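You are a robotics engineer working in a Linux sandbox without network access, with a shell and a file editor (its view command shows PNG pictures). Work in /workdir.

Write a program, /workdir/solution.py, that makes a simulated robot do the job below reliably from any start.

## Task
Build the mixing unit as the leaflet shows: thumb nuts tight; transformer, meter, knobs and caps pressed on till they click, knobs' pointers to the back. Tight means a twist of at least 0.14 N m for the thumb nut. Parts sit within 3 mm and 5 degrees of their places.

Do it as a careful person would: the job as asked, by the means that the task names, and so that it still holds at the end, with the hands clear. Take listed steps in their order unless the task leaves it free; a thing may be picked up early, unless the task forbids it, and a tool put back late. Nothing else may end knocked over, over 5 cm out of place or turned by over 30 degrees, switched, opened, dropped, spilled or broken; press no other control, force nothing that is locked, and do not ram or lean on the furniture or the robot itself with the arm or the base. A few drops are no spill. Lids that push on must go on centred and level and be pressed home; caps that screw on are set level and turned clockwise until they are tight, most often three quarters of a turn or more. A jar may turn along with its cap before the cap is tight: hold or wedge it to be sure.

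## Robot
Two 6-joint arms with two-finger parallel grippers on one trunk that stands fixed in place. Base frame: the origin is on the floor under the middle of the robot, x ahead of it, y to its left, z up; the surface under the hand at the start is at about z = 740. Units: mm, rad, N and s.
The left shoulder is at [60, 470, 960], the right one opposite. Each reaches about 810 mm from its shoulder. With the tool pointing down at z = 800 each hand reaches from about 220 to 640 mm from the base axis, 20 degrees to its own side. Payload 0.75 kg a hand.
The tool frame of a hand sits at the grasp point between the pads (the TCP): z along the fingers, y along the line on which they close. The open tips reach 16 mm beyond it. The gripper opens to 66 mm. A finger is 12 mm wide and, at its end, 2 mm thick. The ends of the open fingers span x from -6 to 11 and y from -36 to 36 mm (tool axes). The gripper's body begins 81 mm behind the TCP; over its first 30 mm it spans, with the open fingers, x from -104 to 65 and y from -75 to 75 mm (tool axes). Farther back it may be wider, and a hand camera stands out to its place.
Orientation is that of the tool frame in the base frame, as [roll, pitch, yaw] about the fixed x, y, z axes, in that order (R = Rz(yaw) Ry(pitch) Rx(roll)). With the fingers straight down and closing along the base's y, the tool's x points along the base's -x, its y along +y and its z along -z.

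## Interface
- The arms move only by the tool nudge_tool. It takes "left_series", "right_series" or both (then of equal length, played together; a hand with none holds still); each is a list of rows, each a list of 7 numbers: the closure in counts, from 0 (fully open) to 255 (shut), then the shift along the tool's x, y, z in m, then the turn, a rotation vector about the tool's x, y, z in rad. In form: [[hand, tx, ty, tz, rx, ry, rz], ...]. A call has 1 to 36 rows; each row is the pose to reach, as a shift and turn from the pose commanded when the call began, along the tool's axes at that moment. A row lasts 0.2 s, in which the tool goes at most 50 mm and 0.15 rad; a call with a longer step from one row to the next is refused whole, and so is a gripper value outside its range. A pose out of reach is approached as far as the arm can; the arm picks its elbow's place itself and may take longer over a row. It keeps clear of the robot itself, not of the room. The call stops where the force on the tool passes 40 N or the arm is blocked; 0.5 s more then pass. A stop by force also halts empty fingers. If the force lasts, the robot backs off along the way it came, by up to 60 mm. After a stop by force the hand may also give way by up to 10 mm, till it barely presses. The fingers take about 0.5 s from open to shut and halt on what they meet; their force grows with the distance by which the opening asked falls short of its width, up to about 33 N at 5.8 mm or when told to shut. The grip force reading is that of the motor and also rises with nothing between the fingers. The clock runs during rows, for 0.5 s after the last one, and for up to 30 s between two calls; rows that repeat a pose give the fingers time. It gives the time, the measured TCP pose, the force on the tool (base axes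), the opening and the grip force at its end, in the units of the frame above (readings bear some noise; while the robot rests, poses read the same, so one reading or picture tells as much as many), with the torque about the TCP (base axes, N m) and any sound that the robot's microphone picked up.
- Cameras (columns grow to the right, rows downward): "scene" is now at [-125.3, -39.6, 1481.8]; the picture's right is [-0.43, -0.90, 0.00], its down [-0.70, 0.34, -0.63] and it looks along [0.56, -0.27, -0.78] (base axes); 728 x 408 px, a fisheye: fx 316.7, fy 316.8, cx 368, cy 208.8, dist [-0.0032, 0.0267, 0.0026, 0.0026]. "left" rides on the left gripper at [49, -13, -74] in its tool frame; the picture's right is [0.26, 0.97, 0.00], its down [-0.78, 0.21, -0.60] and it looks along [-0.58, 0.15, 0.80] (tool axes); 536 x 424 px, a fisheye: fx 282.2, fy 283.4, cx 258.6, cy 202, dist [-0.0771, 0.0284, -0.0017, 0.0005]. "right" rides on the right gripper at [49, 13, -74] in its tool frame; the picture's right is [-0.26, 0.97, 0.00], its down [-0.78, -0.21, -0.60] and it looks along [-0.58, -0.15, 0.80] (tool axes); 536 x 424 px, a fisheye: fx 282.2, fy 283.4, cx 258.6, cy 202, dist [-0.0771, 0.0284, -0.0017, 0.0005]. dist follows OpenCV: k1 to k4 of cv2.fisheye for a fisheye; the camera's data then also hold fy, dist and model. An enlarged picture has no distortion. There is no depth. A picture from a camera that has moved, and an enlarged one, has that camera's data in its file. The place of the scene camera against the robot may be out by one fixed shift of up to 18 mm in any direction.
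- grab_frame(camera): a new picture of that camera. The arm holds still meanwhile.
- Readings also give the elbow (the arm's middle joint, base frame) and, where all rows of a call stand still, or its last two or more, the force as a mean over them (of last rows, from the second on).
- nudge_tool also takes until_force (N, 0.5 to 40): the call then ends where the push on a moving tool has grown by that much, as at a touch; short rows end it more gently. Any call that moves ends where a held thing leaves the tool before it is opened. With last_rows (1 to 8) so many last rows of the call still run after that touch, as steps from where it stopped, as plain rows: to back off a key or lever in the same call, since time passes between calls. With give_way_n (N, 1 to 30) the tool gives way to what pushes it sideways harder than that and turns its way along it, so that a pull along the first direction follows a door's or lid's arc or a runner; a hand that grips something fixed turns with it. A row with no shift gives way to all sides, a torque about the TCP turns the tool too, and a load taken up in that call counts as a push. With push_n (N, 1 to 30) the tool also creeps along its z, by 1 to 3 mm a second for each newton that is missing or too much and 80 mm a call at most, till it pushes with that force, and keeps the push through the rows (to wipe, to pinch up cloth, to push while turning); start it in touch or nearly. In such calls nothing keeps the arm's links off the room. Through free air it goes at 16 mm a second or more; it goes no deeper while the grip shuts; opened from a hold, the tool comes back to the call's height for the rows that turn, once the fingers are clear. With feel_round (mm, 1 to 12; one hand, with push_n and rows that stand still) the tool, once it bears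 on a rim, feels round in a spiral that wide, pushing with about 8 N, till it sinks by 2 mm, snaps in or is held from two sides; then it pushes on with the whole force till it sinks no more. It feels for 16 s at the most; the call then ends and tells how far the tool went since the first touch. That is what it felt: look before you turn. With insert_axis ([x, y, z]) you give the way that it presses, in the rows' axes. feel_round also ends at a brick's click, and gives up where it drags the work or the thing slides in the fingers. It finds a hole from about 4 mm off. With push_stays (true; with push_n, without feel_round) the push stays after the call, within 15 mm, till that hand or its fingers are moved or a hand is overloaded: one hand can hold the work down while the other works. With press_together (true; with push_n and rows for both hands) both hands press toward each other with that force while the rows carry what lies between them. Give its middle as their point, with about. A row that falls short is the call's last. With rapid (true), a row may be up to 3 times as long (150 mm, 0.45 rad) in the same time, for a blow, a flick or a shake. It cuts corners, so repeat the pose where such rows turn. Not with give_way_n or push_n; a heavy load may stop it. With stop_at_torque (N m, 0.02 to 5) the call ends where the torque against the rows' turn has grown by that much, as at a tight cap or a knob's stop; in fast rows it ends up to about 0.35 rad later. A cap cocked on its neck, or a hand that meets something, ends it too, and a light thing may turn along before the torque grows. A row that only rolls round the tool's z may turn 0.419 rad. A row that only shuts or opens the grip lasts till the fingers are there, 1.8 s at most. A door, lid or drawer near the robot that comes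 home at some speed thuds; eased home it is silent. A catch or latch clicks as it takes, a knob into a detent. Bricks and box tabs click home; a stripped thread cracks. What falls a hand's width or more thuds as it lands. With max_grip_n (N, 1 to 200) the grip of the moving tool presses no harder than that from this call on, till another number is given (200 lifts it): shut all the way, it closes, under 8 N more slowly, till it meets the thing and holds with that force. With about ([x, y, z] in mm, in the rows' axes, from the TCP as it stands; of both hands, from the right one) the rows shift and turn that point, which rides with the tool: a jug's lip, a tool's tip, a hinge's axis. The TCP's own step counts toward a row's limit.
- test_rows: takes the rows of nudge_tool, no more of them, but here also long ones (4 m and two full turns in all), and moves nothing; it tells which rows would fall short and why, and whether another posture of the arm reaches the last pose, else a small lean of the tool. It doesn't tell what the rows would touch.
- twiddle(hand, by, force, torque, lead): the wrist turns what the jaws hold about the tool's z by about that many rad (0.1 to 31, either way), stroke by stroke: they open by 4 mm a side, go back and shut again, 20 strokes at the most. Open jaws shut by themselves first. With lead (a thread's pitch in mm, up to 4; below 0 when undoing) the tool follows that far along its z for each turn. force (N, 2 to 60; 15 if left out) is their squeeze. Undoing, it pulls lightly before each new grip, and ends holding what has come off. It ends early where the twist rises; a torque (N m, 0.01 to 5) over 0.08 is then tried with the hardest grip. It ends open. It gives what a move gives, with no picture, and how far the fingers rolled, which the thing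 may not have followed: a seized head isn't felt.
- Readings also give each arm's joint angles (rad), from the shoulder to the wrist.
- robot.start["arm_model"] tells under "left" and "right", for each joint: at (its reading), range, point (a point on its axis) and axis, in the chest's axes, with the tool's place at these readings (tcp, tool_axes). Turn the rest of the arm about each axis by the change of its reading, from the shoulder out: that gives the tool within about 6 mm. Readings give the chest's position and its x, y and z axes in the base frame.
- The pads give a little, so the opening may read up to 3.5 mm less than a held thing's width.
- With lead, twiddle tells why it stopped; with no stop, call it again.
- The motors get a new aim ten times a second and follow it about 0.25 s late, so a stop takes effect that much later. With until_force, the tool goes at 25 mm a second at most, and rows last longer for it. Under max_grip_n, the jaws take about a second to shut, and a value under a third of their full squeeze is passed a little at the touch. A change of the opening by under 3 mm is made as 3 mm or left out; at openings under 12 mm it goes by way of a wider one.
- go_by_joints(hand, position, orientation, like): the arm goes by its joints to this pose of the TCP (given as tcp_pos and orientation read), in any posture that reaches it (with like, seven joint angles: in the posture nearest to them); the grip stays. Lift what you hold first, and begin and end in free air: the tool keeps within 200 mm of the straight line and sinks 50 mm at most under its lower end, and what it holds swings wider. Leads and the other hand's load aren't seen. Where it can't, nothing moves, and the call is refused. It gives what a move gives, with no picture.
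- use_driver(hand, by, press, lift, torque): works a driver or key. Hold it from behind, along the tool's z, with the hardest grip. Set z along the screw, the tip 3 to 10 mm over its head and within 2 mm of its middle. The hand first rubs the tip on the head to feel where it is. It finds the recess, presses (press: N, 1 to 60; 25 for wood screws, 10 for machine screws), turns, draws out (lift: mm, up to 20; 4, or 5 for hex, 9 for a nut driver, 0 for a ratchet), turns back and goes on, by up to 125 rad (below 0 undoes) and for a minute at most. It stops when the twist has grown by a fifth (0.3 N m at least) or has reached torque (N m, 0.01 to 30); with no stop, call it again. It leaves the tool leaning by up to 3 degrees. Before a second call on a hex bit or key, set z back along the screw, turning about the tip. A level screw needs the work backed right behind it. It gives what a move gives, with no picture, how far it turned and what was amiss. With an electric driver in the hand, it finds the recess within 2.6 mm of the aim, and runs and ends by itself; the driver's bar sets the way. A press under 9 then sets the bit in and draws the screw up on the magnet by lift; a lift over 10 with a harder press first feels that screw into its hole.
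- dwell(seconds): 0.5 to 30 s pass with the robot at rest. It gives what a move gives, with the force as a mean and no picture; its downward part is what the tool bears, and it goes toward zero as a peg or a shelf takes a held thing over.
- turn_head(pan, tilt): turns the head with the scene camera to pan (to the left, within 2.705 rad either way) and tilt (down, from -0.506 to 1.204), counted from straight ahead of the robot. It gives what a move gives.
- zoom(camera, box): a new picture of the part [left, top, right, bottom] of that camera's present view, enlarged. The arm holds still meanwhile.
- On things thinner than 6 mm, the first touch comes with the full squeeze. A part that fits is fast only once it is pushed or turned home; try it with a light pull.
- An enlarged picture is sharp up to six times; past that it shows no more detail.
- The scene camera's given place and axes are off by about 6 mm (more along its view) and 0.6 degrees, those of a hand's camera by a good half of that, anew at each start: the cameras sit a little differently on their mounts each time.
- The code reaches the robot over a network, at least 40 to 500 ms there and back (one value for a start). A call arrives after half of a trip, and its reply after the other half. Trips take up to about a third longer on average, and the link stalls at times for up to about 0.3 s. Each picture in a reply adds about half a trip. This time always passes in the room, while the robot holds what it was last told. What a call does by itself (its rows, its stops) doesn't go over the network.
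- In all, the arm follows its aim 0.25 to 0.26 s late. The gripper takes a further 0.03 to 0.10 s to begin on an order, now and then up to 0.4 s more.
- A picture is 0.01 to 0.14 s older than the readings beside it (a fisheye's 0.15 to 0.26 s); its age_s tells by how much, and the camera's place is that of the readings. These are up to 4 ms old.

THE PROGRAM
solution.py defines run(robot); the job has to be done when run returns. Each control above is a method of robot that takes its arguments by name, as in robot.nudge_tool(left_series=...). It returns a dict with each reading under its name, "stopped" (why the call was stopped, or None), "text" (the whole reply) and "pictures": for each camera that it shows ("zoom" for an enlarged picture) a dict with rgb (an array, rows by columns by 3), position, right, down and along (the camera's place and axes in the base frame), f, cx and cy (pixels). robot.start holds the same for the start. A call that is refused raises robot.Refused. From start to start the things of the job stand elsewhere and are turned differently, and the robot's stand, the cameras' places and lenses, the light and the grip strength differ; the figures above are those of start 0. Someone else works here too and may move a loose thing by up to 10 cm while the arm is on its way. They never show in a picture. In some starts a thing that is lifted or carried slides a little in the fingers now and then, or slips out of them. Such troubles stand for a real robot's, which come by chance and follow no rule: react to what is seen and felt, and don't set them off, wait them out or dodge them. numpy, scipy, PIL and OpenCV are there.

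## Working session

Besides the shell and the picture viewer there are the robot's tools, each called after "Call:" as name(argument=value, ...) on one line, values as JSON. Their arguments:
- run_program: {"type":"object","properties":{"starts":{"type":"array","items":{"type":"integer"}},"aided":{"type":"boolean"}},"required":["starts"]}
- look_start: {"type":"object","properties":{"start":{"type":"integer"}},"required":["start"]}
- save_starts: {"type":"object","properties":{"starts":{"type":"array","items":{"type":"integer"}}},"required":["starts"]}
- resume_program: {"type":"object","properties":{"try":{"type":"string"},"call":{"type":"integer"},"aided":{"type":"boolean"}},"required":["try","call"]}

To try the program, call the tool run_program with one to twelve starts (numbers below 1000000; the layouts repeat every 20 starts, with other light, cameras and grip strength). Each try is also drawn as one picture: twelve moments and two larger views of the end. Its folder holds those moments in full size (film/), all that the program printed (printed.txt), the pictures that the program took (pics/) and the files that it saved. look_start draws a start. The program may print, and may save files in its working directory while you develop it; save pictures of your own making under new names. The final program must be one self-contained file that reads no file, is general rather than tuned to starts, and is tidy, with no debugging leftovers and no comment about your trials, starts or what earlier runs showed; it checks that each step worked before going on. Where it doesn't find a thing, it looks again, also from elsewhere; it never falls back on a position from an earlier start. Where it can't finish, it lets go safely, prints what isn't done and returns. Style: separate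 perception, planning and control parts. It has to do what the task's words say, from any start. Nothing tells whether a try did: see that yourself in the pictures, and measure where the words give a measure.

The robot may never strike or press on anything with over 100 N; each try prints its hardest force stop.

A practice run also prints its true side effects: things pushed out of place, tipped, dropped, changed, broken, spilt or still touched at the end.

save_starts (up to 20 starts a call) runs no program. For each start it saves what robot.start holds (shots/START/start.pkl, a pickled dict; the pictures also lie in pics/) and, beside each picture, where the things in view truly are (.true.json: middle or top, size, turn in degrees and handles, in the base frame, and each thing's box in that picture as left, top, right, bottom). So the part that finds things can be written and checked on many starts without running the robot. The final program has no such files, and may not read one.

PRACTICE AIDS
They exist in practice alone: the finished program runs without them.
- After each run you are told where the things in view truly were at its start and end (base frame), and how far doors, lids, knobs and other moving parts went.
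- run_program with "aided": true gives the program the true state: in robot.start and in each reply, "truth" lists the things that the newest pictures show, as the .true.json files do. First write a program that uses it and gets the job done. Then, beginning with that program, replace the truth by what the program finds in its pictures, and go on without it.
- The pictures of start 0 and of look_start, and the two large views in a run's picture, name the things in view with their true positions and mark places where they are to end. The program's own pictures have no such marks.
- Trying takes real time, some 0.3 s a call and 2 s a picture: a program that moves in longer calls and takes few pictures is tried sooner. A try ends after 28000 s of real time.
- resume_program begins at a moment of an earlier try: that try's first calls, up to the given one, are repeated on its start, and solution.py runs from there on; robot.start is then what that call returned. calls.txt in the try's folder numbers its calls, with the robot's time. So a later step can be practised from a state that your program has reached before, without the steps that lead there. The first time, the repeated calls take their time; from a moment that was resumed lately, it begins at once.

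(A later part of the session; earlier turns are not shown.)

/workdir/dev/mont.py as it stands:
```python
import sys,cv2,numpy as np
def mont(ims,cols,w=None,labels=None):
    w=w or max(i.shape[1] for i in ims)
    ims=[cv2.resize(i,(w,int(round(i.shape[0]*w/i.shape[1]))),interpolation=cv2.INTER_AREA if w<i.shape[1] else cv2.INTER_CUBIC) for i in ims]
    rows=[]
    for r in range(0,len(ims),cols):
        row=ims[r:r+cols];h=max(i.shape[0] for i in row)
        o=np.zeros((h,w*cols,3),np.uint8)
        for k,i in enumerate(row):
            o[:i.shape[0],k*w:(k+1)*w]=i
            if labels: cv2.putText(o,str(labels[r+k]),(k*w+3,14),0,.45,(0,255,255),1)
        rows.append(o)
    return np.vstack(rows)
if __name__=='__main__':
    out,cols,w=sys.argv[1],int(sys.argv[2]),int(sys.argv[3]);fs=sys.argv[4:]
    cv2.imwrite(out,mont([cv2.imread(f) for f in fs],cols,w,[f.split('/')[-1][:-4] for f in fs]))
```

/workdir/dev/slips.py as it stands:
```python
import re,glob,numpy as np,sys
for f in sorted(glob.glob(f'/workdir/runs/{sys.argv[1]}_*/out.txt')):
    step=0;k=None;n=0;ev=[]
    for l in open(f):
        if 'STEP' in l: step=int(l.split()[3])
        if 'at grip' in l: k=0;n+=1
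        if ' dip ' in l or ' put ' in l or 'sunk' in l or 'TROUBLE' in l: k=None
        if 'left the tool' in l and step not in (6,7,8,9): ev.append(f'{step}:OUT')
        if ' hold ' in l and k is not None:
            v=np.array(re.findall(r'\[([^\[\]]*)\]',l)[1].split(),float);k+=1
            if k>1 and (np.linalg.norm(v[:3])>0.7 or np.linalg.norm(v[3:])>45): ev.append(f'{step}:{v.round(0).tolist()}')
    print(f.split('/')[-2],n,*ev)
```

View /tmp/r82.png

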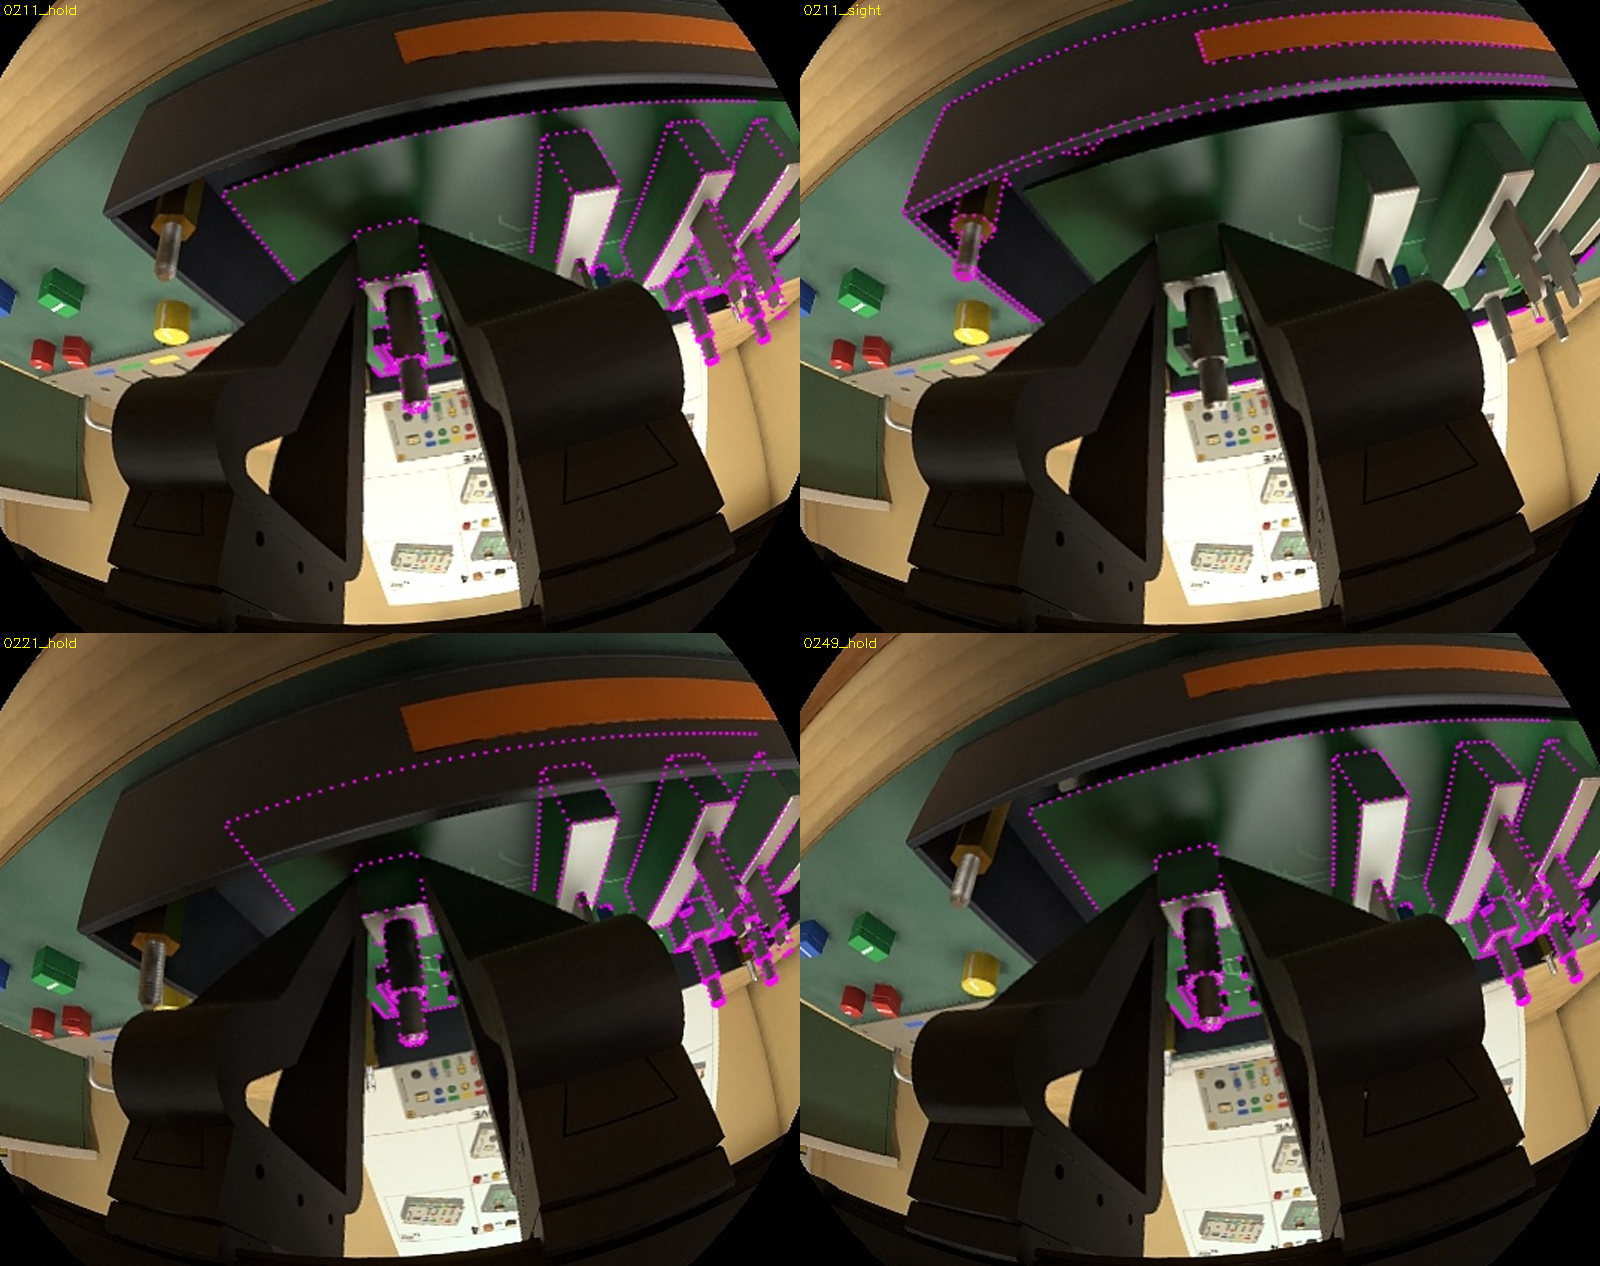

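```bash
cd /workdir; for s in 291 274; do echo == $s; grep -v "withheld\|settle\|parts \[" runs/048_start$s/out.txt | awk '/STEP 5/{f=1} f' | cut -c1-170 | head -32; done; python3 dev/slips.py 048 | cut -c1-170 | head -70
```

```text
== 291
[312 595s] STEP 5 panel
[312 595s] case needs 0 [-1. -0. -0.]
[312 595s] grip 0.3555545474297268 14.164053103316116
[316 598s]     sight panel [0.98] 454 [-0.14  0.13  0.25  0.29  0.89  0.7 ]
[318 599s]     at grip [-0.42  0.38 -0.45 -1.22  4.06 -3.65]
[322 605s]     hold 0.9 [ -0.59  -0.57   0.01   8.36 -15.22  22.01] 8.1
[324 607s]     hold 0.89 [-0.04  0.    0.1   1.73 -1.03  5.86] 8.1
[326 620s]     hold 0.36 [   1.56    0.26   -0.77   97.02  193.82 -104.11] 7.4
[326 620s] TROUBLE the panel is not in the hand as it should be
[328 635s]     hold 0.39 [ -1.6   -0.33   3.82   0.33 412.86 -77.08] 7.4
[330 642s]    >> nudge_tool stopped in row 6 (right hand): the held thing left the tool; the commanded pose is now the measured one
[330 642s] TROUBLE the hand was stopped on its way
[337 650s]    refound case 0.81 [ 0.04 -0.53 -0.    0.01 -0.   -3.35]
[337 724s]    refound panel 0.42 [ 11.37 285.05   0.01   0.04  -0.1  -18.55]
[338 765s]    askew panel 0.64 [ 291.21  295.67   28.4   -11.68   -2.8  1637.36]
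[338 802s] case needs 0 [-1. -0. -0.]
[338 802s] TROUBLE the panel is out of reach
[343 813s]    refound case 0.81 [-0.    0.   -0.01  0.01  0.   -0.  ]
[343 847s]    refound panel 0.46 [71.13  3.09 -0.   -0.    0.    2.52]
[344 874s]    askew panel 0.63 [ 282.32  294.24   35.78  -10.66   11.48 1624.28]
[344 898s] case needs 0 [-1. -0. -0.]
[344 898s] TROUBLE the panel is out of reach
[349 909s]    refound case 0.81 [-0.   -0.   -0.    0.01  0.    0.09]
[349 939s]    refound panel 0.46 [69.97  2.84 -0.   -0.    0.    5.52]
[350 962s]    askew panel 0.64 [ 284.4   294.37   34.24  -10.96    7.2  1624.16]
[350 977s] case needs 0 [-1. -0. -0.]
[350 977s] TROUBLE the panel is out of reach
[355 990s]    refound case 0.81 [ 0.    0.   -0.    0.01 -0.   -0.07]
[355 1016s]    refound panel 0.45 [70.24  2.93 -0.   -0.    0.    6.25]
[356 1050s]    askew panel 0.64 [ 281.77  294.23   36.3    -6.35    9.35 1624.5 ]
[356 1069s] case needs 0 [-1. -0. -0.]
[356 1069s] TROUBLE the panel is out of reach
== 274
[312 676s] STEP 5 panel
[312 676s] case needs 2 [-1. -0. -0.]
[312 676s] grip 0.3469254901090837 14.164053103316116
[316 680s]     sight panel [0.97] 441 [-1.03  0.04  0.12 -0.28  0.13  0.5 ]
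[318 681s]     at grip [-0.63 -0.08 -0.44  0.05  4.74  1.63]
[322 686s]     hold 0.9 [ -0.91  -0.75  -0.01  49.81 -31.43  83.95] 8.5
[324 689s]     hold 0.87 [-0.02  0.02  0.09  8.99 -3.37 16.49] 8.9
[325 691s]    >> nudge_tool stopped in row 7 (right hand): the held thing left the tool; the commanded pose is now the measured one
[325 691s] TROUBLE the hand was stopped on its way
[332 697s]    refound case 0.82 [ 0.39 -0.19 -0.01  0.04 -0.03 -1.41]
[332 761s]    refound panel 0.44 [-100.94  299.56    0.03    0.08   -0.17  -14.67]
[333 783s]    askew panel 0.66 [ 249.68  291.26  129.62 -215.44 -178.74 1552.08]
[333 822s] case needs 2 [-1. -0. -0.]
[333 822s] TROUBLE the panel is out of reach
[338 834s]    refound case 0.82 [-0.01 -0.   -0.01  0.04 -0.03  0.1 ]
[338 867s]    refound panel 0.46 [-28.29  11.44   0.    -0.    -0.     6.68]
[339 896s]    askew panel 0.66 [ 249.37  291.28  129.83 -213.66 -178.26 1551.94]
[339 920s] case needs 2 [-1. -0. -0.]
[339 920s] TROUBLE the panel is out of reach
[344 935s]    refound case 0.81 [ 0.   -0.   -0.01  0.04 -0.03  0.01]
[344 961s]    refound panel 0.46 [-28.35  11.5    0.    -0.    -0.     7.51]
[345 986s]    askew panel 0.66 [ 248.98  291.32  130.11 -212.81 -178.12 1552.  ]
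[345 1018s] case needs 2 [-1. -0. -0.]
[345 1018s] TROUBLE the panel is out of reach
[350 1031s]    refound case 0.81 [ 0.    0.01 -0.01  0.04 -0.03 -0.1 ]
[350 1059s]    refound panel 0.45 [ -24.98 -115.75   -0.      0.     -0.      7.75]
[351 1086s]    askew panel 0.67 [ 249.19  291.31  130.07 -209.2  -181.6  1553.06]
[351 1117s] case needs 2 [-1. -0. -0.]
[351 1117s] TROUBLE the panel is out of reach
[356 1129s]    refound case 0.81 [-0.   -0.   -0.01  0.04 -0.03  0.07]
[356 1154s]    refound panel 0.46 [-28.47  11.72   0.    -0.    -0.    10.27]
[357 1175s]    askew panel 0.66 [ 249.6   291.24  129.65 -213.68 -178.59 1551.83]
048_start262 24 10:[0.0, -1.0, -0.0, -0.0, 1.0, -3.0]
048_start263 23
048_start264 22 9:[0.0, 1.0, 1.0, 3.0, -4.0, -1.0] 17:[-0.0, -0.0, 1.0, -20.0, 13.0, -19.0]
048_start265 3 2:OUT 2:[-1.0, 0.0, 0.0, -21.0, -43.0, -4.0]
048_start267 20 15:[0.0, 0.0, -1.0, -5.0, -24.0, -5.0] 16:[-0.0, -0.0, 1.0, -1.0, 19.0, 6.0]
048_start268 20 16:[-1.0, 0.0, 1.0, 0.0, 11.0, 5.0]
048_start269 23 3:[0.0, 0.0, 3.0, 4.0, -15.0, -35.0] 6:[1.0, -0.0, 1.0, 9.0, 1.0, -2.0] 10:[0.0, 0.0, 1.0, 10.0, 3.0, 10.0] 16:OUT
048_start271 26 2:[0.0, -0.0, 0.0, 9.0, 66.0, -2.0] 6:[1.0, -0.0, 2.0, 3.0, 5.0, -1.0] 9:[1.0, 0.0, 1.0, 3.0, -7.0, -0.0]
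048_start274 6 3:[1.0, 0.0, -0.0, 2.0, -10.0, -51.0] 5:OUT
048_start275 24
048_start291 6 3:[1.0, 0.0, -0.0, -3.0, -13.0, -87.0] 5:[2.0, 0.0, -1.0, 97.0, 194.0, -104.0] 5:OUT
```

```bash
cd /workdir; for r in runs/048_*; do echo $r; awk '/STEP 5/{f=1} /STEP 6/{f=0} f&&/ hold | dip \(|grip [0-9]|near|TROUBLE/{print}' $r/out.txt | sed 's/\[[0-9]* [0-9]*s\]//' | cut -c1-110 | head -7; done; sed -n 76,112p src/c_things.py
```

```text
runs/048_start262
 grip 0.3492405869045704 14.164053103316116
     hold 0.92 [ -0.51  -0.62   0.23   8.23 -14.21  33.82] 8.1
     hold 0.88 [ 0.03 -0.   -0.04  0.73 -1.58  2.82] 8.1
     hold 0.97 [-0.07 -0.01 -0.11  4.8  -3.98 10.96] 8.1
     hold 0.97 [ 0.04  0.01 -0.15  2.12 -1.31  2.24] 8.1
     hold 0.96 [ 0.02 -0.01  0.11  0.13 -0.45  3.42] 8.1
    dip (0, 0) [-0.56 -0.1   8.65 -3.75 11.18 -5.45] [-0.1, 0.4, -4.7]
runs/048_start263
 grip 0.35577870505074316 14.164053103316116
     hold 0.93 [-0.4  -0.59  0.7   3.66 -5.29 13.26] 8.3
     hold 0.94 [-0.02  0.02  0.05 -0.62  0.04  1.33] 8.2
     hold 0.89 [ 0.04 -0.05 -0.25  6.5  -6.52 15.04] 8.2
     hold 0.9 [-0.01  0.02 -0.06  1.12 -0.58  1.22] 8.2
     hold 0.91 [-0.06  0.11 -0.03 -0.27  0.5   7.59] 8.2
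    dip (0, 0) [-1.17  0.41  9.66  2.08  9.89 -1.72] [0.7, 0.7, -3.0]
runs/048_start264
 grip 0.3499076029695917 14.164053103316116
     hold 0.92 [ -0.18  -0.39   0.77  -3.57 -11.01  30.03] 8.1
     hold 0.92 [-0.01  0.    0.03 -0.28  0.02  1.74] 8.1
     hold 0.93 [-0.03 -0.02 -0.08  4.77 -4.43 11.96] 8.1
     hold 0.97 [ 0.    0.01 -0.04  1.01 -0.41  1.32] 8.1
     hold 0.92 [-0.01  0.07 -0.06 -2.64 -1.45  7.12] 8.1
    dip (0, 0) [-0.75 -0.48 10.88  3.25 12.89 -4.61] [-0.2, -1.5, -2.8]
runs/048_start265
runs/048_start267
 grip 0.34816040266743403 14.164053103316116
     hold 0.93 [-0.96 -0.5   0.31  1.52 -9.19 29.31] 8.2
     hold 0.96 [-0.01 -0.01  0.03 -0.07  0.03  2.25] 8.2
     hold 0.95 [-0.08 -0.03 -0.05  4.77 -4.15 10.75] 8.2
     hold 0.97 [ 0.02  0.03 -0.01  1.08 -0.77  1.56] 8.2
     hold 0.94 [ 0.08  0.05 -0.15 -6.67 12.53 -3.54] 8.2
    dip (0, 0) [-1.11  0.1   9.29  8.89 17.94  1.06] [-0.3, -0.3, -3.7]
runs/048_start268
 grip 0.3498997874675005 14.164053103316116
     hold 0.93 [-0.48 -0.62  0.31  4.99 -3.36 16.38] 8.2
     hold 0.97 [-0.02  0.02  0.05  0.13 -0.26  2.9 ] 8.2
     hold 0.96 [-0.07 -0.04  0.07  3.48 -4.82 12.71] 8.2
     hold 0.98 [-0.02  0.05 -0.17  2.78 -1.52  1.92] 8.2
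     hold 0.95 [-0.05  0.03  0.05  1.83 -0.95  4.67] 8.2
    dip (0, 0) [-0.57  0.2   9.49 -4.87  9.4  -0.96] [-0.2, 0.6, -4.7]
runs/048_start269
 grip 0.3494279776191035 14.164053103316116
     hold 0.92 [-0.18 -0.54  0.27 -3.1  -9.62 18.93] 8.1
     hold 0.94 [-0.   -0.01  0.04  0.11  0.18  4.13] 8.1
     hold 0.95 [-0.   -0.02 -0.08  3.46 -4.37  9.07] 8.1
     hold 0.97 [-0.01  0.02 -0.03  1.04 -0.2   1.8 ] 8.1
     hold 0.94 [-0.04  0.03 -0.    2.45 -2.93  9.34] 8.1
    dip (0, 0) [-0.69  0.25  9.75 -2.65  6.02 -3.25] [1.7, 0.4, -4.1]
runs/048_start271
 grip 0.35580381581110443 14.164053103316116
     hold 0.94 [ -0.62  -0.54   0.2   -2.62 -10.71  14.69] 8.2
     hold 0.95 [-0.02  0.04  0.02  0.06  0.66  1.85] 8.2
     hold 0.92 [ 0.03 -0.05 -0.07  1.73 -2.14  5.68] 8.2
     hold 0.94 [-0.01 -0.   -0.08  1.08 -0.68  1.52] 8.2
     hold 0.91 [-0.04  0.03  0.04  2.62 -3.22  8.4 ] 8.1
    dip (0, 0) [-1.04 -0.05  9.07  2.48 10.69  1.87] [0.8, 0.4, -5.1]
runs/048_start274
 grip 0.3469254901090837 14.164053103316116
     hold 0.9 [ -0.91  -0.75  -0.01  49.81 -31.43  83.95] 8.5
     hold 0.87 [-0.02  0.02  0.09  8.99 -3.37 16.49] 8.9
 TROUBLE the hand was stopped on its way
 TROUBLE the panel is out of reach
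 TROUBLE the panel is out of reach
 TROUBLE the panel is out of reach
runs/048_start275
 grip 0.36185280999805836 14.164053103316116
     hold 0.95 [-0.38 -0.48 -0.17 -6.74 -2.15 13.  ] 8.1
     hold 0.91 [-0.02 -0.03  0.07 -0.74 -0.42  1.52] 8.1
     hold 0.97 [ 0.   -0.02 -0.08  3.81 -3.42 11.53] 8.1
     hold 0.96 [-0.01  0.03 -0.03  0.9  -1.18  1.17] 8.1
     hold 0.96 [-0.02  0.03  0.03 -0.22  0.41  6.17] 8.1
    dip (0, 0) [-1.44  0.12  8.68 -3.14 14.66 -2.02] [0.4, -0.8, -4.8]
runs/048_start291
 grip 0.3555545474297268 14.164053103316116
     hold 0.9 [ -0.59  -0.57   0.01   8.36 -15.22  22.01] 8.1
     hold 0.89 [-0.04  0.    0.1   1.73 -1.03  5.86] 8.1
     hold 0.36 [   1.56    0.26   -0.77   97.02  193.82 -104.11] 7.4
 TROUBLE the panel is not in the hand as it should be
     hold 0.39 [ -1.6   -0.33   3.82   0.33 412.86 -77.08] 7.4
 TROUBLE the hand was stopped on its way
    s.cylinder(*TRANSFORMER_AT, z, 8.4, 28.8, edges="tb")
    s.circle(*TRANSFORMER_AT, 8.4, 22.6)
    x, y = METER_AT
    a, b, wall, slit = 15.3, 19.3, 2.8, 5.1
    for j in (1, -1):
        s.box(x, y + j * (b - wall / 2), z, 9.1, 2 * a, wall, edges="")
        for i in (1, -1):
            s.box(x + i * (a - wall / 2), y + j * (b + slit) / 2, z, 9.1, wall, b - slit, edges="")
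        for level in (z, 9.1):
            s.loop([(x + u, y + j * v, level) for u, v in (
                (a, slit), (a, b), (-a, b), (-a, slit), (wall - a, slit), (wall - a, b - wall),
                (a - wall, b - wall), (a - wall, slit))])
    return s


def panel_shape():
    s = Shape(2.5)
    z = PANEL_THICKNESS
    s.box(0, 0, 0, z, 180, 260, edges="t")
    for x, y in STUDS:
        s.circle(x, y, z, 5.9, facing=EZ)
    for x, y in POTS:
        s.circle(x, y, z, 10.2, facing=EZ)
    for x, y, length, width in PANEL_PATCHES:
        s.rectangle(x, y, z, length, width, facing=EZ)
    for y in (117, -117):
        s.box(0, y, 28.5, 36.5, 72, 8, edges="")
        for x in (32, -32):
            s.cylinder(x, y, z, 28.5, 8, edges="s")
    return s


def room_shape():
    """The table, the door jamb on its left and the leaning leaflet, in the frame of the mat."""
    s = Shape(1.0)
    s.box(0, 0, -500, TABLE_TOP - MAT_TOP, 2000, 2000, edges="")
    s.box(0, 0, -500, 0, *MAT_SIZE, edges="")
```

```bash
cd /workdir/runs; python3 /workdir/dev/mont.py /tmp/r83.png 3 560 048_start291/ov/0324_hold.jpg 048_start291/ov/0326_hold.jpg 048_start291/ov/0328_hold.jpg 048_start274/ov/0322_hold.jpg 048_start274/ov/0324_hold.jpg 048_start274/ov/0333_askew.jpg 048_start291/ov/0338_askew.jpg
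```

```text
(no output)
```

View /tmp/r83.png

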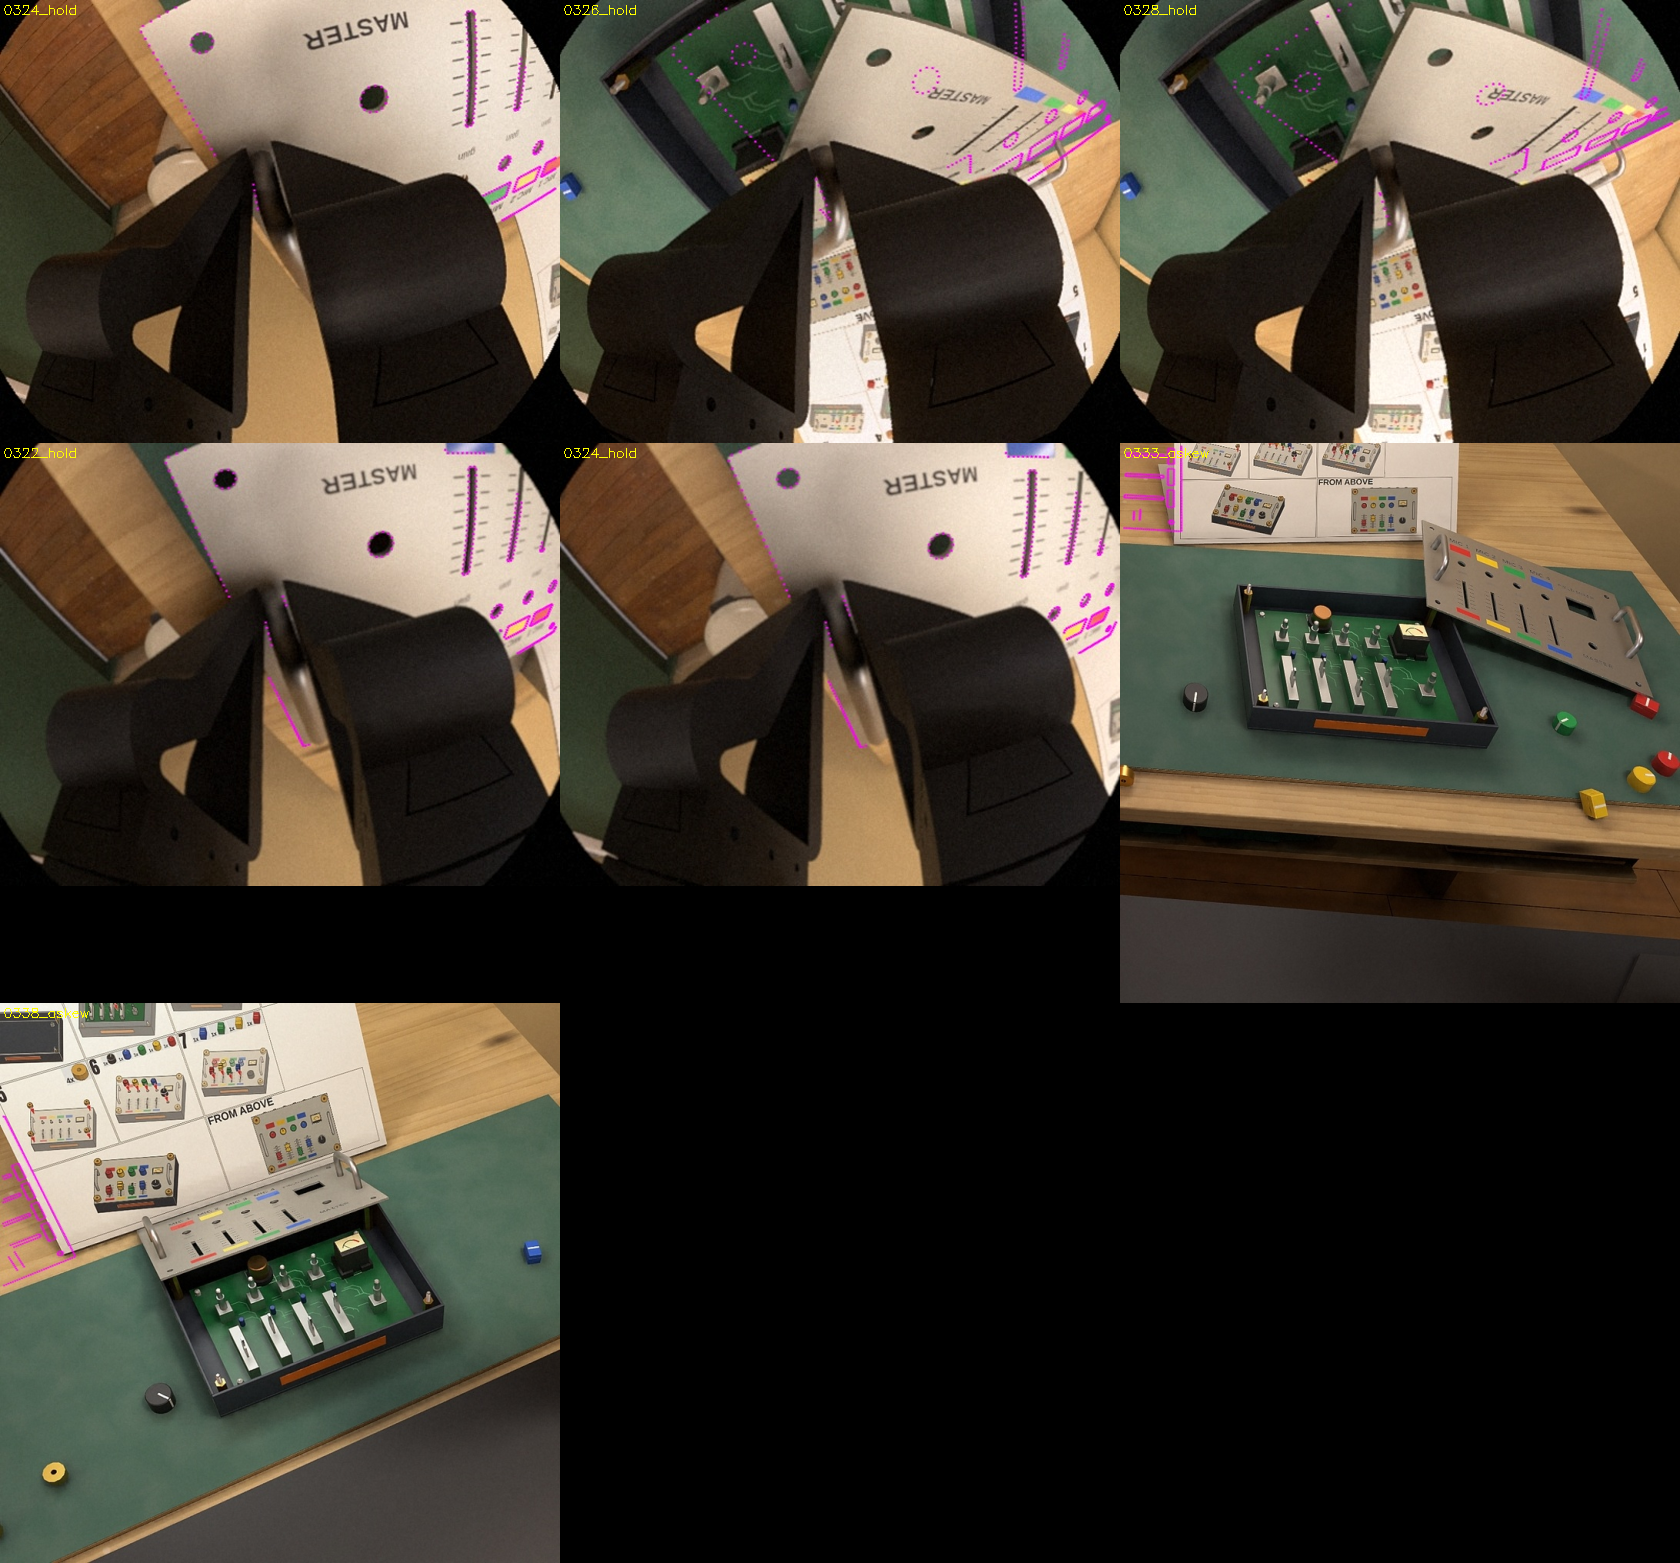

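```bash
cd /workdir; cat dev/e19.py; cat dev/e22.py; grep -l "askew" runs/*/out.txt | while read f; do echo $f $(grep "askew" $f | head -2 | cut -c1-100); done; cat src/g_cameras.py | sed -n 1,50p
```

```text
# drop tests, chosen by the start number
START = int(os.getcwd().split('start')[-1])
_rng = np.random.default_rng(START)
_dropped = set()
def _drop_parts(kinds):
    real = Hand.enter_part
    def enter_part(self, seat, place):
        if seat.kind in kinds and seat not in _dropped:
            _dropped.add(seat)
            case = self.bench.case
            T = case.T @ place @ inv(self.hold)
            spot = apply(case.T, (_rng.uniform(-70, 50), _rng.uniform(-95, 95), 0))
            T = shifted(T, np.r_[(spot - apply(T, PAD))[:2], MAT_TOP + _rng.uniform(85, 110) - apply(T, PAD)[2]])
            self.travel(T)
            log('DROP', seat.name, (inv(case.T) @ T)[:3, 3])
            self.arm.open_to(40); self.arm.shut()
            self.check_hold()
        real(self, seat, place)
    Hand.enter_part = enter_part
def _drop_fixtures():
    real = Hand.enter_fixture
    def enter_fixture(self, place, entry, clearance, aside):
        if self.held.name not in _dropped:
            _dropped.add(self.held.name)
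            T = shifted(self.bench.case.T @ place, (_rng.uniform(-20, 20), _rng.uniform(-70, 70), 0))
            self.carry_to(T)
            log('DROP', self.held.name)
            self.arm.open_to(40); self.glide(shifted(self.arm.tool, EZ * 30)); self.arm.shut()
            self.check_hold()
        real(self, place, entry, clearance, aside)
    Hand.enter_fixture = enter_fixture
def carry_on(job, first):
    steps = job.steps()
    for k in range(first, len(steps)):
        if MODE == 'A' and k in (7, 8, 9):
            continue
        log('STEP', k, steps[k][0])
        if not job.attempt(steps[k][1]):
            log('FAILED', k)
            checkpoint(f'f{k}', job)
            if k < 6: break
            seat = steps[k][1].args[0]
            job.bench.open_seats.remove(seat)
        checkpoint(f's{k}', job)
        if MODE == 'B' and k == 5: break
    job.leave()
    log('END', k)
MODE = {2: 'A', 3: 'B'}.get(START // 1000)
if MODE:
    TRIES = 4
    carry_out = carry_on
    if MODE == 'A': _drop_parts((NUT, MASTER, KNOB, CAP))
    else: _drop_parts((METER, TRANSFORMER)); _drop_fixtures()
# panel grip variants, with a shake as a measure of the margin
def _grip(x=-32.5, lean=10, yaw=0, roll=1.0, sink=6.0, z=7.5):
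    grip = Grip(np.array([x, -117, z]), yaw * DEG, lean * DEG, 8.0, 0)
    G = turned(grip.G, rot(rz(yaw * DEG) @ EX * roll * TAPER), apply(grip.G, PAD))
    grip.G = grip.coming = G
    grip.sink, grip.opening = sink, 19.0
    return grip
VARIANTS = [dict(lean=0, yaw=-4), dict(lean=0, yaw=-8), dict(lean=0, yaw=-12), dict(lean=5, yaw=-7), dict(lean=10, yaw=-7), dict(lean=10, yaw=-12), dict(lean=20, yaw=-9),
            dict(lean=0, yaw=-7, x=-34.5), dict(lean=0, yaw=-7, x=-30.5), dict(lean=10, yaw=-8, x=-34.5), dict(lean=10, yaw=-8, x=-30.5), dict(lean=-10, yaw=-8), dict(lean=0), dict(lean=5, yaw=-7, sink=9), dict(lean=5, yaw=-7, sink=3), dict(lean=5, yaw=-7)]
def run(robot):
    robot = wrapped(robot)
    job = restore('/workdir/runs/045_start222/s4.ck')
    hand, panel = job.hand, job.bench.panel
    arm = hand.arm
    for v in VARIANTS:
        grip = _grip(**v)
        try:
            T = hand.grasp(panel, grip)
            down = arm.tool
            first = hand.hold
            arm.load = (hand.hold[:3, 3], -panel.weight * EZ)
            log('VARIANT', v, 'shut', arm.opening, arm.reading('grasp_force'), arm.reading('contact_force'), arm.reading('torque'), 'z', round((inv(panel.T) @ down @ np.r_[PAD, 1])[2], 1))
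            hand.glide(shifted(T, EZ * 30))
            res = []
            for amp in (0, 16, 28, 45):
                if amp:
                    A = arm.aim
                    arm.send([shifted(A, EZ * amp), A, shifted(A, EZ * amp), A], rapid=True)
                hand.check_hold()
                d = difference(hand.hold @ inv(first) @ pose(p=PAD), pose(p=PAD)) * SC
                res.append((amp, d[3:].round().tolist(), arm.opening))
                if abs(d[4]) > 130: break
            log('RESULT', v, res)
        except Trouble as e:
            log('TROUBLE', v, e)
        if hand.held:
            arm.glide(shifted(down, EZ * 2)); arm.dip(2)
            hand.held = None; arm.load = NO_LOAD
            arm.open_to(20); hand.rise()
    log('END')
runs/037_start180/out.txt [292 604s] askew panel 0.97 [ 25.93 -6.56 57.85 0.59 33.16 -169.26]
runs/037_start3007/out.txt [129 410s] askew board 0.76 [ -3.2 55.89 35.91 214.39 98.82 9.46]
runs/037_start3009/out.txt [138 466s] askew board 0.82 [ 12.86 -28.9 43.05 -189.2 -251. -3.67] [630 1347s] askew panel 0.98 [-15.64 50.94 57.53 -4.56 -19.78 -5.84]
runs/043_start237/out.txt [437 929s] askew panel 0.97 [ 40.77 -20.41 57.46 -3.97 35.22 -311.38]
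runs/045_start222/out.txt [450 1127s] askew panel 0.99 [ -3.62 99.49 57.69 -7.29 -12.13 -422.21]
runs/045_start246/out.txt [347 839s] askew panel 0.94 [ 34.58 -11.32 57.93 -0.98 35.34 -150.67]
runs/045_start259/out.txt [189 600s] askew board 0.47 [ 288.69 268.19 37.67 65.21 74.4 1615.77]
runs/048_start265/out.txt [278 768s] askew board 0.44 [ 303.36 274.54 40.73 69.42 66.63 1612.84]
runs/048_start271/out.txt [161 535s] askew board 0.4 [ 309.52 130.79 25.31 78.74 34.76 -1513.04]
runs/048_start274/out.txt [333 783s] askew panel 0.66 [ 249.68 291.26 129.62 -215.44 -178.74 1552.08] [339 896s] askew panel 0.66 [ 249.37 291.28 129.83 -213.66 -178.26 1551.94]
runs/048_start291/out.txt [338 765s] askew panel 0.64 [ 291.21 295.67 28.4 -11.68 -2.8 1637.36] [344 874s] askew panel 0.63 [ 282.32 294.24 35.78 -10.66 11.48 1624.28]
# =====================================================================================
# Perception: the cameras, and where they truly are
# =====================================================================================


def given_pose(data):
    u, _, v = np.linalg.svd(np.c_[data["right"], data["down"], data["along"]])
    return pose(u @ v, data["position"])


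class Camera:
    """The scene camera. Its correction turns the pose that the robot gives for it into the true one."""

    def __init__(self, robot, name):
        self.robot, self.name = robot, name
        self.correction = np.eye(4)
        self.blockers = []

    def _picture(self, data):
        picture = Picture(data, self.correction @ given_pose(data))
        picture.blockers = list(self.blockers)
        return picture

    def _grab(self):
        return self.robot.grab_frame(camera=self.name)["pictures"][self.name]

    def wide(self):
        return self._picture(self._grab())

    def enlarged(self, wide, point, width):
        """The surroundings of a point in the newest wide picture, about width mm across."""
        half = max(width / 2 / norm(point - wide.camera[:3, 3]) * wide.f[0], 30)
        centre = np.clip(wide.project(point), 20, wide.size - 20)
        box = np.r_[np.maximum(centre - half, 0), np.minimum(centre + half, wide.size - 1)]
        return self._picture(self.robot.zoom(camera=self.name, box=box.astype(int).tolist())["pictures"]["zoom"])

    def correct(self, change, pictures):
        self.correction = change @ self.correction
        for picture in pictures:
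            picture.camera = change @ picture.camera


class HandCamera(Camera):
    """The camera on a hand. It finds its own place on the hand from the fingers in its picture."""

    def __init__(self, robot, arm):
        super().__init__(robot, arm.name)
        self.arm = arm
        self.given_mount = inv(arm.read) @ given_pose(robot.start["pictures"][arm.name])
        self.mount = self.given_mount
```

```bash
cd /workdir; grep -v "withheld\|settle\|parts \[\|shove" runs/048_start271/out.txt | awk '/STEP 2/{f=1} /STEP 3/{f=0} f' | cut -c1-150 | head -30;  grep -v "withheld\|settle\|parts \[\|shove" runs/045_start259/out.txt | awk '/STEP 2/{f=1} /STEP 3/{f=0} f' | cut -c1-150 | head -34; sed -n 1,75p src/d_vision.py
```

```text
[125 328s] STEP 2 board
[125 328s] case needs 18 [-1. -0. -0.]
[129 336s]     sight case [0.67, 0.67] 995 [ 0.42  0.65  1.25 -6.66 -1.29 -0.31]
[143 352s]     sight case [0.74] 973 [-2.3   1.8   0.26 -0.13  7.34 -0.36]
[143 352s] case needs 0 [-1. -0. -0.]
[143 352s] grip 1.1060099448514153 20.000000000314866
[147 355s]     sight board [0.74] 1010 [-0.61  0.29 -0.55 -0.35  3.16  0.06]
[150 357s]     at grip [-0.14  0.1   0.22  0.22 -0.76  1.09]
[152 360s] TROUBLE the board has slipped out of the fingers
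[160 371s]    refound case 0.78 [-0.08 -0.48  0.01  0.02  0.   -0.18]
[160 477s]    refound board 0.33 [ 197.96 -181.07   -0.01   -0.01    0.01 1562.42]
[161 535s]    askew board 0.4 [  309.52   130.79    25.31    78.74    34.76 -1513.04]
[161 535s]    refound panel 0.98 [-0.15 -0.08 -0.    0.05 -0.05  0.06]
[161 555s] case needs 0 [-1. -0. -0.]
[161 555s] grip 1.1039406500677007 20.000000000314866
[165 572s]     sight board [0.28, 0.55] 988 [  12.23  -11.63   -0.38    0.11    2.61 -225.46]
[165 572s] TROUBLE the board is not where it was
[173 580s]    refound case 0.79 [-0.01  0.07  0.01  0.02  0.   -0.03]
[173 638s]    refound board 0.81 [  13.64  -12.92   -0.03    0.02    0.02 -244.21]
[173 639s]    refound panel 0.98 [-0.01  0.09 -0.    0.06 -0.05  0.01]
[173 679s] case needs 0 [-1. -0. -0.]
[173 683s] near left [-15. -45.] [-11.  80.  24.] 0.00011459665254114654
[177 693s]     sight board [0.78] 1066 [-0.24  0.26  0.81 -2.08  0.57 -1.37]
[180 694s]     at grip [-0.34  0.18  0.09  0.44 -0.76 -0.71]
[183 698s]     hold 0.81 [-0.17 -0.22 -0.14  6.3   2.23  2.27] 11.4
[186 700s]     put [-0.66  0.59  1.78 -3.45  0.82 -0.36]
[188 702s] grip 0.39257962893454024 8.000000000815385
[194 708s]     sight board [0.76] 1035 [-0.74  0.26 -2.27  3.17  2.76  3.55]
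[197 710s]     at grip [ 0.01  0.19 -2.11  2.35  0.11  0.74]
[200 713s]     hold 0.73 [-0.05 -0.16 -0.32  1.57  3.17 -1.06] 15.4
[127 364s] STEP 2 the board
[127 364s] case needs 64 [-1. -0. -0.]
[131 372s]     sight case [0.79] 988 [-0.27  0.48 -0.33 -0.36  4.49  0.27]
[153 411s]     sight case [0.78] 993 [-1.91  3.34 -0.27 -0.27  4.68  2.23]
[153 411s] case needs 0 [-1. -0. -0.]
[153 412s] near left [ 14.46 -60.13] [-13.46  80.    24.81] 8.000000000815385
[159 419s]     sight board [0.71] 1074 [-0.32  0.35  0.83 -3.39  1.26  0.68]
[162 421s]     at grip [ 0.92 -0.04  1.42 -1.04 -7.   -3.34]
[165 425s]     hold 0.73 [-0.24 -0.15 -0.53 -0.56  1.95 -0.47] 11.4
[168 428s]     put [ 0.89 -0.14  1.06  1.76  2.45 11.02]
[170 430s] grip 0.8314348745907161 20.000000000314866
[176 436s]     sight board [0.82] 1021 [ 0.32  0.34 -1.41 -0.05 -1.36 -0.45]
[178 437s]     at grip [0.05 0.32 0.38 0.4  0.32 1.34]
[180 439s] TROUBLE the board has slipped out of the fingers
[188 449s]    refound case 0.78 [ 0.25 -0.29 -0.03  0.04  0.02 -0.93]
[188 553s]    refound board 0.45 [ 323.96 -281.34   -0.     -0.      0.   -388.59]
[189 600s]    askew board 0.47 [ 288.69  268.19   37.67   65.21   74.4  1615.77]
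[189 600s]    refound panel 0.97 [-0.42  0.06 -0.03  0.12 -0.05  0.01]
[189 611s] case needs 0 [-1. -0. -0.]
[189 611s] grip 0.8405560736207622 20.000000000314866
[193 628s]     sight board [0.33, 0.66] 976 [  13.31  -13.98   -0.09    1.43    2.13 -226.57]
[196 630s]     at grip [ 0.28  0.11  0.68  7.19 -2.13 -1.58]
[199 633s]     hold 0.81 [ 0.1  -0.2  -0.57 18.17  6.91 -3.11] 15.3
[202 637s]     hold 0.79 [-0.03 -0.01  0.02  2.63  3.12 -2.67] 15.3
[204 641s]     hold 0.79 [ 0.04 -0.03 -0.14  1.79  3.09 -1.11] 15.3
[204 641s]     sight case [0.83] 180 [-0.01  0.28 -0.16  0.27  4.69  0.85]
[206 644s]     hold 0.82 [ 0.02  0.06  0.03  0.84 -1.07 -0.36] 15.3
[206 644s]     sight case [0.88] 342 [ 0.28  0.35  0.49 -2.17  0.95 -2.58]
[213 650s]     hold 0.75 [-0.37 -0.04  0.28 -0.49  0.48 -2.57] 15.3
[213 650s]    dip (0, 0) [-0.14 -0.79  2.05 -6.29 13.61  2.82] [-2.5, -1.6, -0.2]
[215 660s]     hold 0.74 [  0.15   0.09  -0.15 -12.63 -11.05  -0.58] 15.3
[215 660s]    sunk [0.78 0.21 0.4  0.36 1.07 2.15] [0.5, 0.7, -1.2]
[217 662s] CHECKPOINT s2 call 217
# =====================================================================================
# Perception: pictures, and fitting the edges of a known shape to them
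# =====================================================================================


FISHEYE_FIELD = 1.0
DIRECTIONS = 12
CHANCE = 0.4


class Picture:
    """One picture, with its lens and the pose of its camera in the frame of the work in hand."""

    def __init__(self, data, camera):
        self.rgb = np.asarray(data["rgb"])
        self.size = np.array(self.rgb.shape[1::-1])
        self.f = np.array([data["f"], data.get("fy", data["f"])], float)
        self.centre = np.array([data["cx"], data["cy"]], float)
        self.dist = np.asarray(data["dist"], float) if data.get("model") == "fisheye" else None
        self.camera = camera
        self.blockers = []
        self.tone = cv2.GaussianBlur(self.rgb.astype(np.float32), (0, 0), 0.9)
        self.even = np.sqrt(self.tone + 10) * 20
        slope = np.linalg.norm(self.even[::4, 2::4] - self.even[::4, :-2:4], axis=2) / 2
        self.grain = max(0.8, float(np.median(slope)))

    @cached_property
    def crests(self):
        """For each direction of an edge, how near each pixel is to the crest of one, 0 to 255."""
        offsets = np.dstack(np.meshgrid(*[np.arange(-4.0, 5)] * 2))
        strengths, windows, layers = [], [], []
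        for normal in np.arange(DIRECTIONS) * np.pi / DIRECTIONS:
            across, along = np.moveaxis(offsets @ rz(normal)[:2, :2], 2, 0)
            kernel = across * np.exp(-across ** 2 / 1.0 - along ** 2 / 10)
            slope = cv2.filter2D(self.even, -1, kernel / (kernel * across).sum())
            strengths.append(np.sqrt(cv2.transform(slope * slope, np.ones((1, 3)))))
            windows.append(np.uint8((np.abs(along) < 0.6) & (np.abs(across) < 1.6)))
        strongest = reduce(np.maximum, strengths)
        for strength, window in zip(strengths, windows):
            crest = (strength > 0.92 * cv2.dilate(strength, window)) & (strength > 0.85 * strongest)
            sureness = crest * np.sqrt(np.clip((strength / self.grain - 1.5) / 10, 0, 1))
            layers.append(np.uint8(255 * cv2.GaussianBlur(cv2.dilate(sureness, np.ones((3, 3))), (0, 0), 1.2) + 0.5))
        return np.array(layers)

    def _bend(self, theta):
        t2 = theta * theta
        k = self.dist
        return 1 + t2 * (k[0] + t2 * (k[1] + t2 * (k[2] + t2 * k[3])))

    def project(self, points):
        P = (np.asarray(points, float) - self.camera[:3, 3]) @ self.camera[:3, :3]
        if self.dist is None:
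            return self.centre + self.f * P[..., :2] / np.maximum(P[..., 2:], 1e-3)
        r = np.linalg.norm(P[..., :2], axis=-1, keepdims=True) + 1e-9
        theta = np.minimum(np.arctan2(r, P[..., 2:]), 1.6)
        return self.centre + self.f * P[..., :2] / r * theta * self._bend(theta)

    def rays(self, pixels):
        a = (np.asarray(pixels, float) - self.centre) / self.f
        if self.dist is None:
            d = unit(np.concatenate([a, np.ones_like(a[..., :1])], -1))
        else:
            bent = np.linalg.norm(a, axis=-1, keepdims=True) + 1e-9
            theta = bent
            for _ in range(10):
                theta = bent / self._bend(theta)
            d = np.concatenate([a / bent * np.sin(theta), np.cos(theta)], -1)
        return d @ self.camera[:3, :3].T

    def inside(self, pixels, margin=3):
        ok = ((pixels > margin) & (pixels < self.size - 1 - margin)).all(-1)
        if self.dist is not None:
            ok &= np.linalg.norm((pixels - self.centre) / self.f, axis=-1) < FISHEYE_FIELD
        return ok
```

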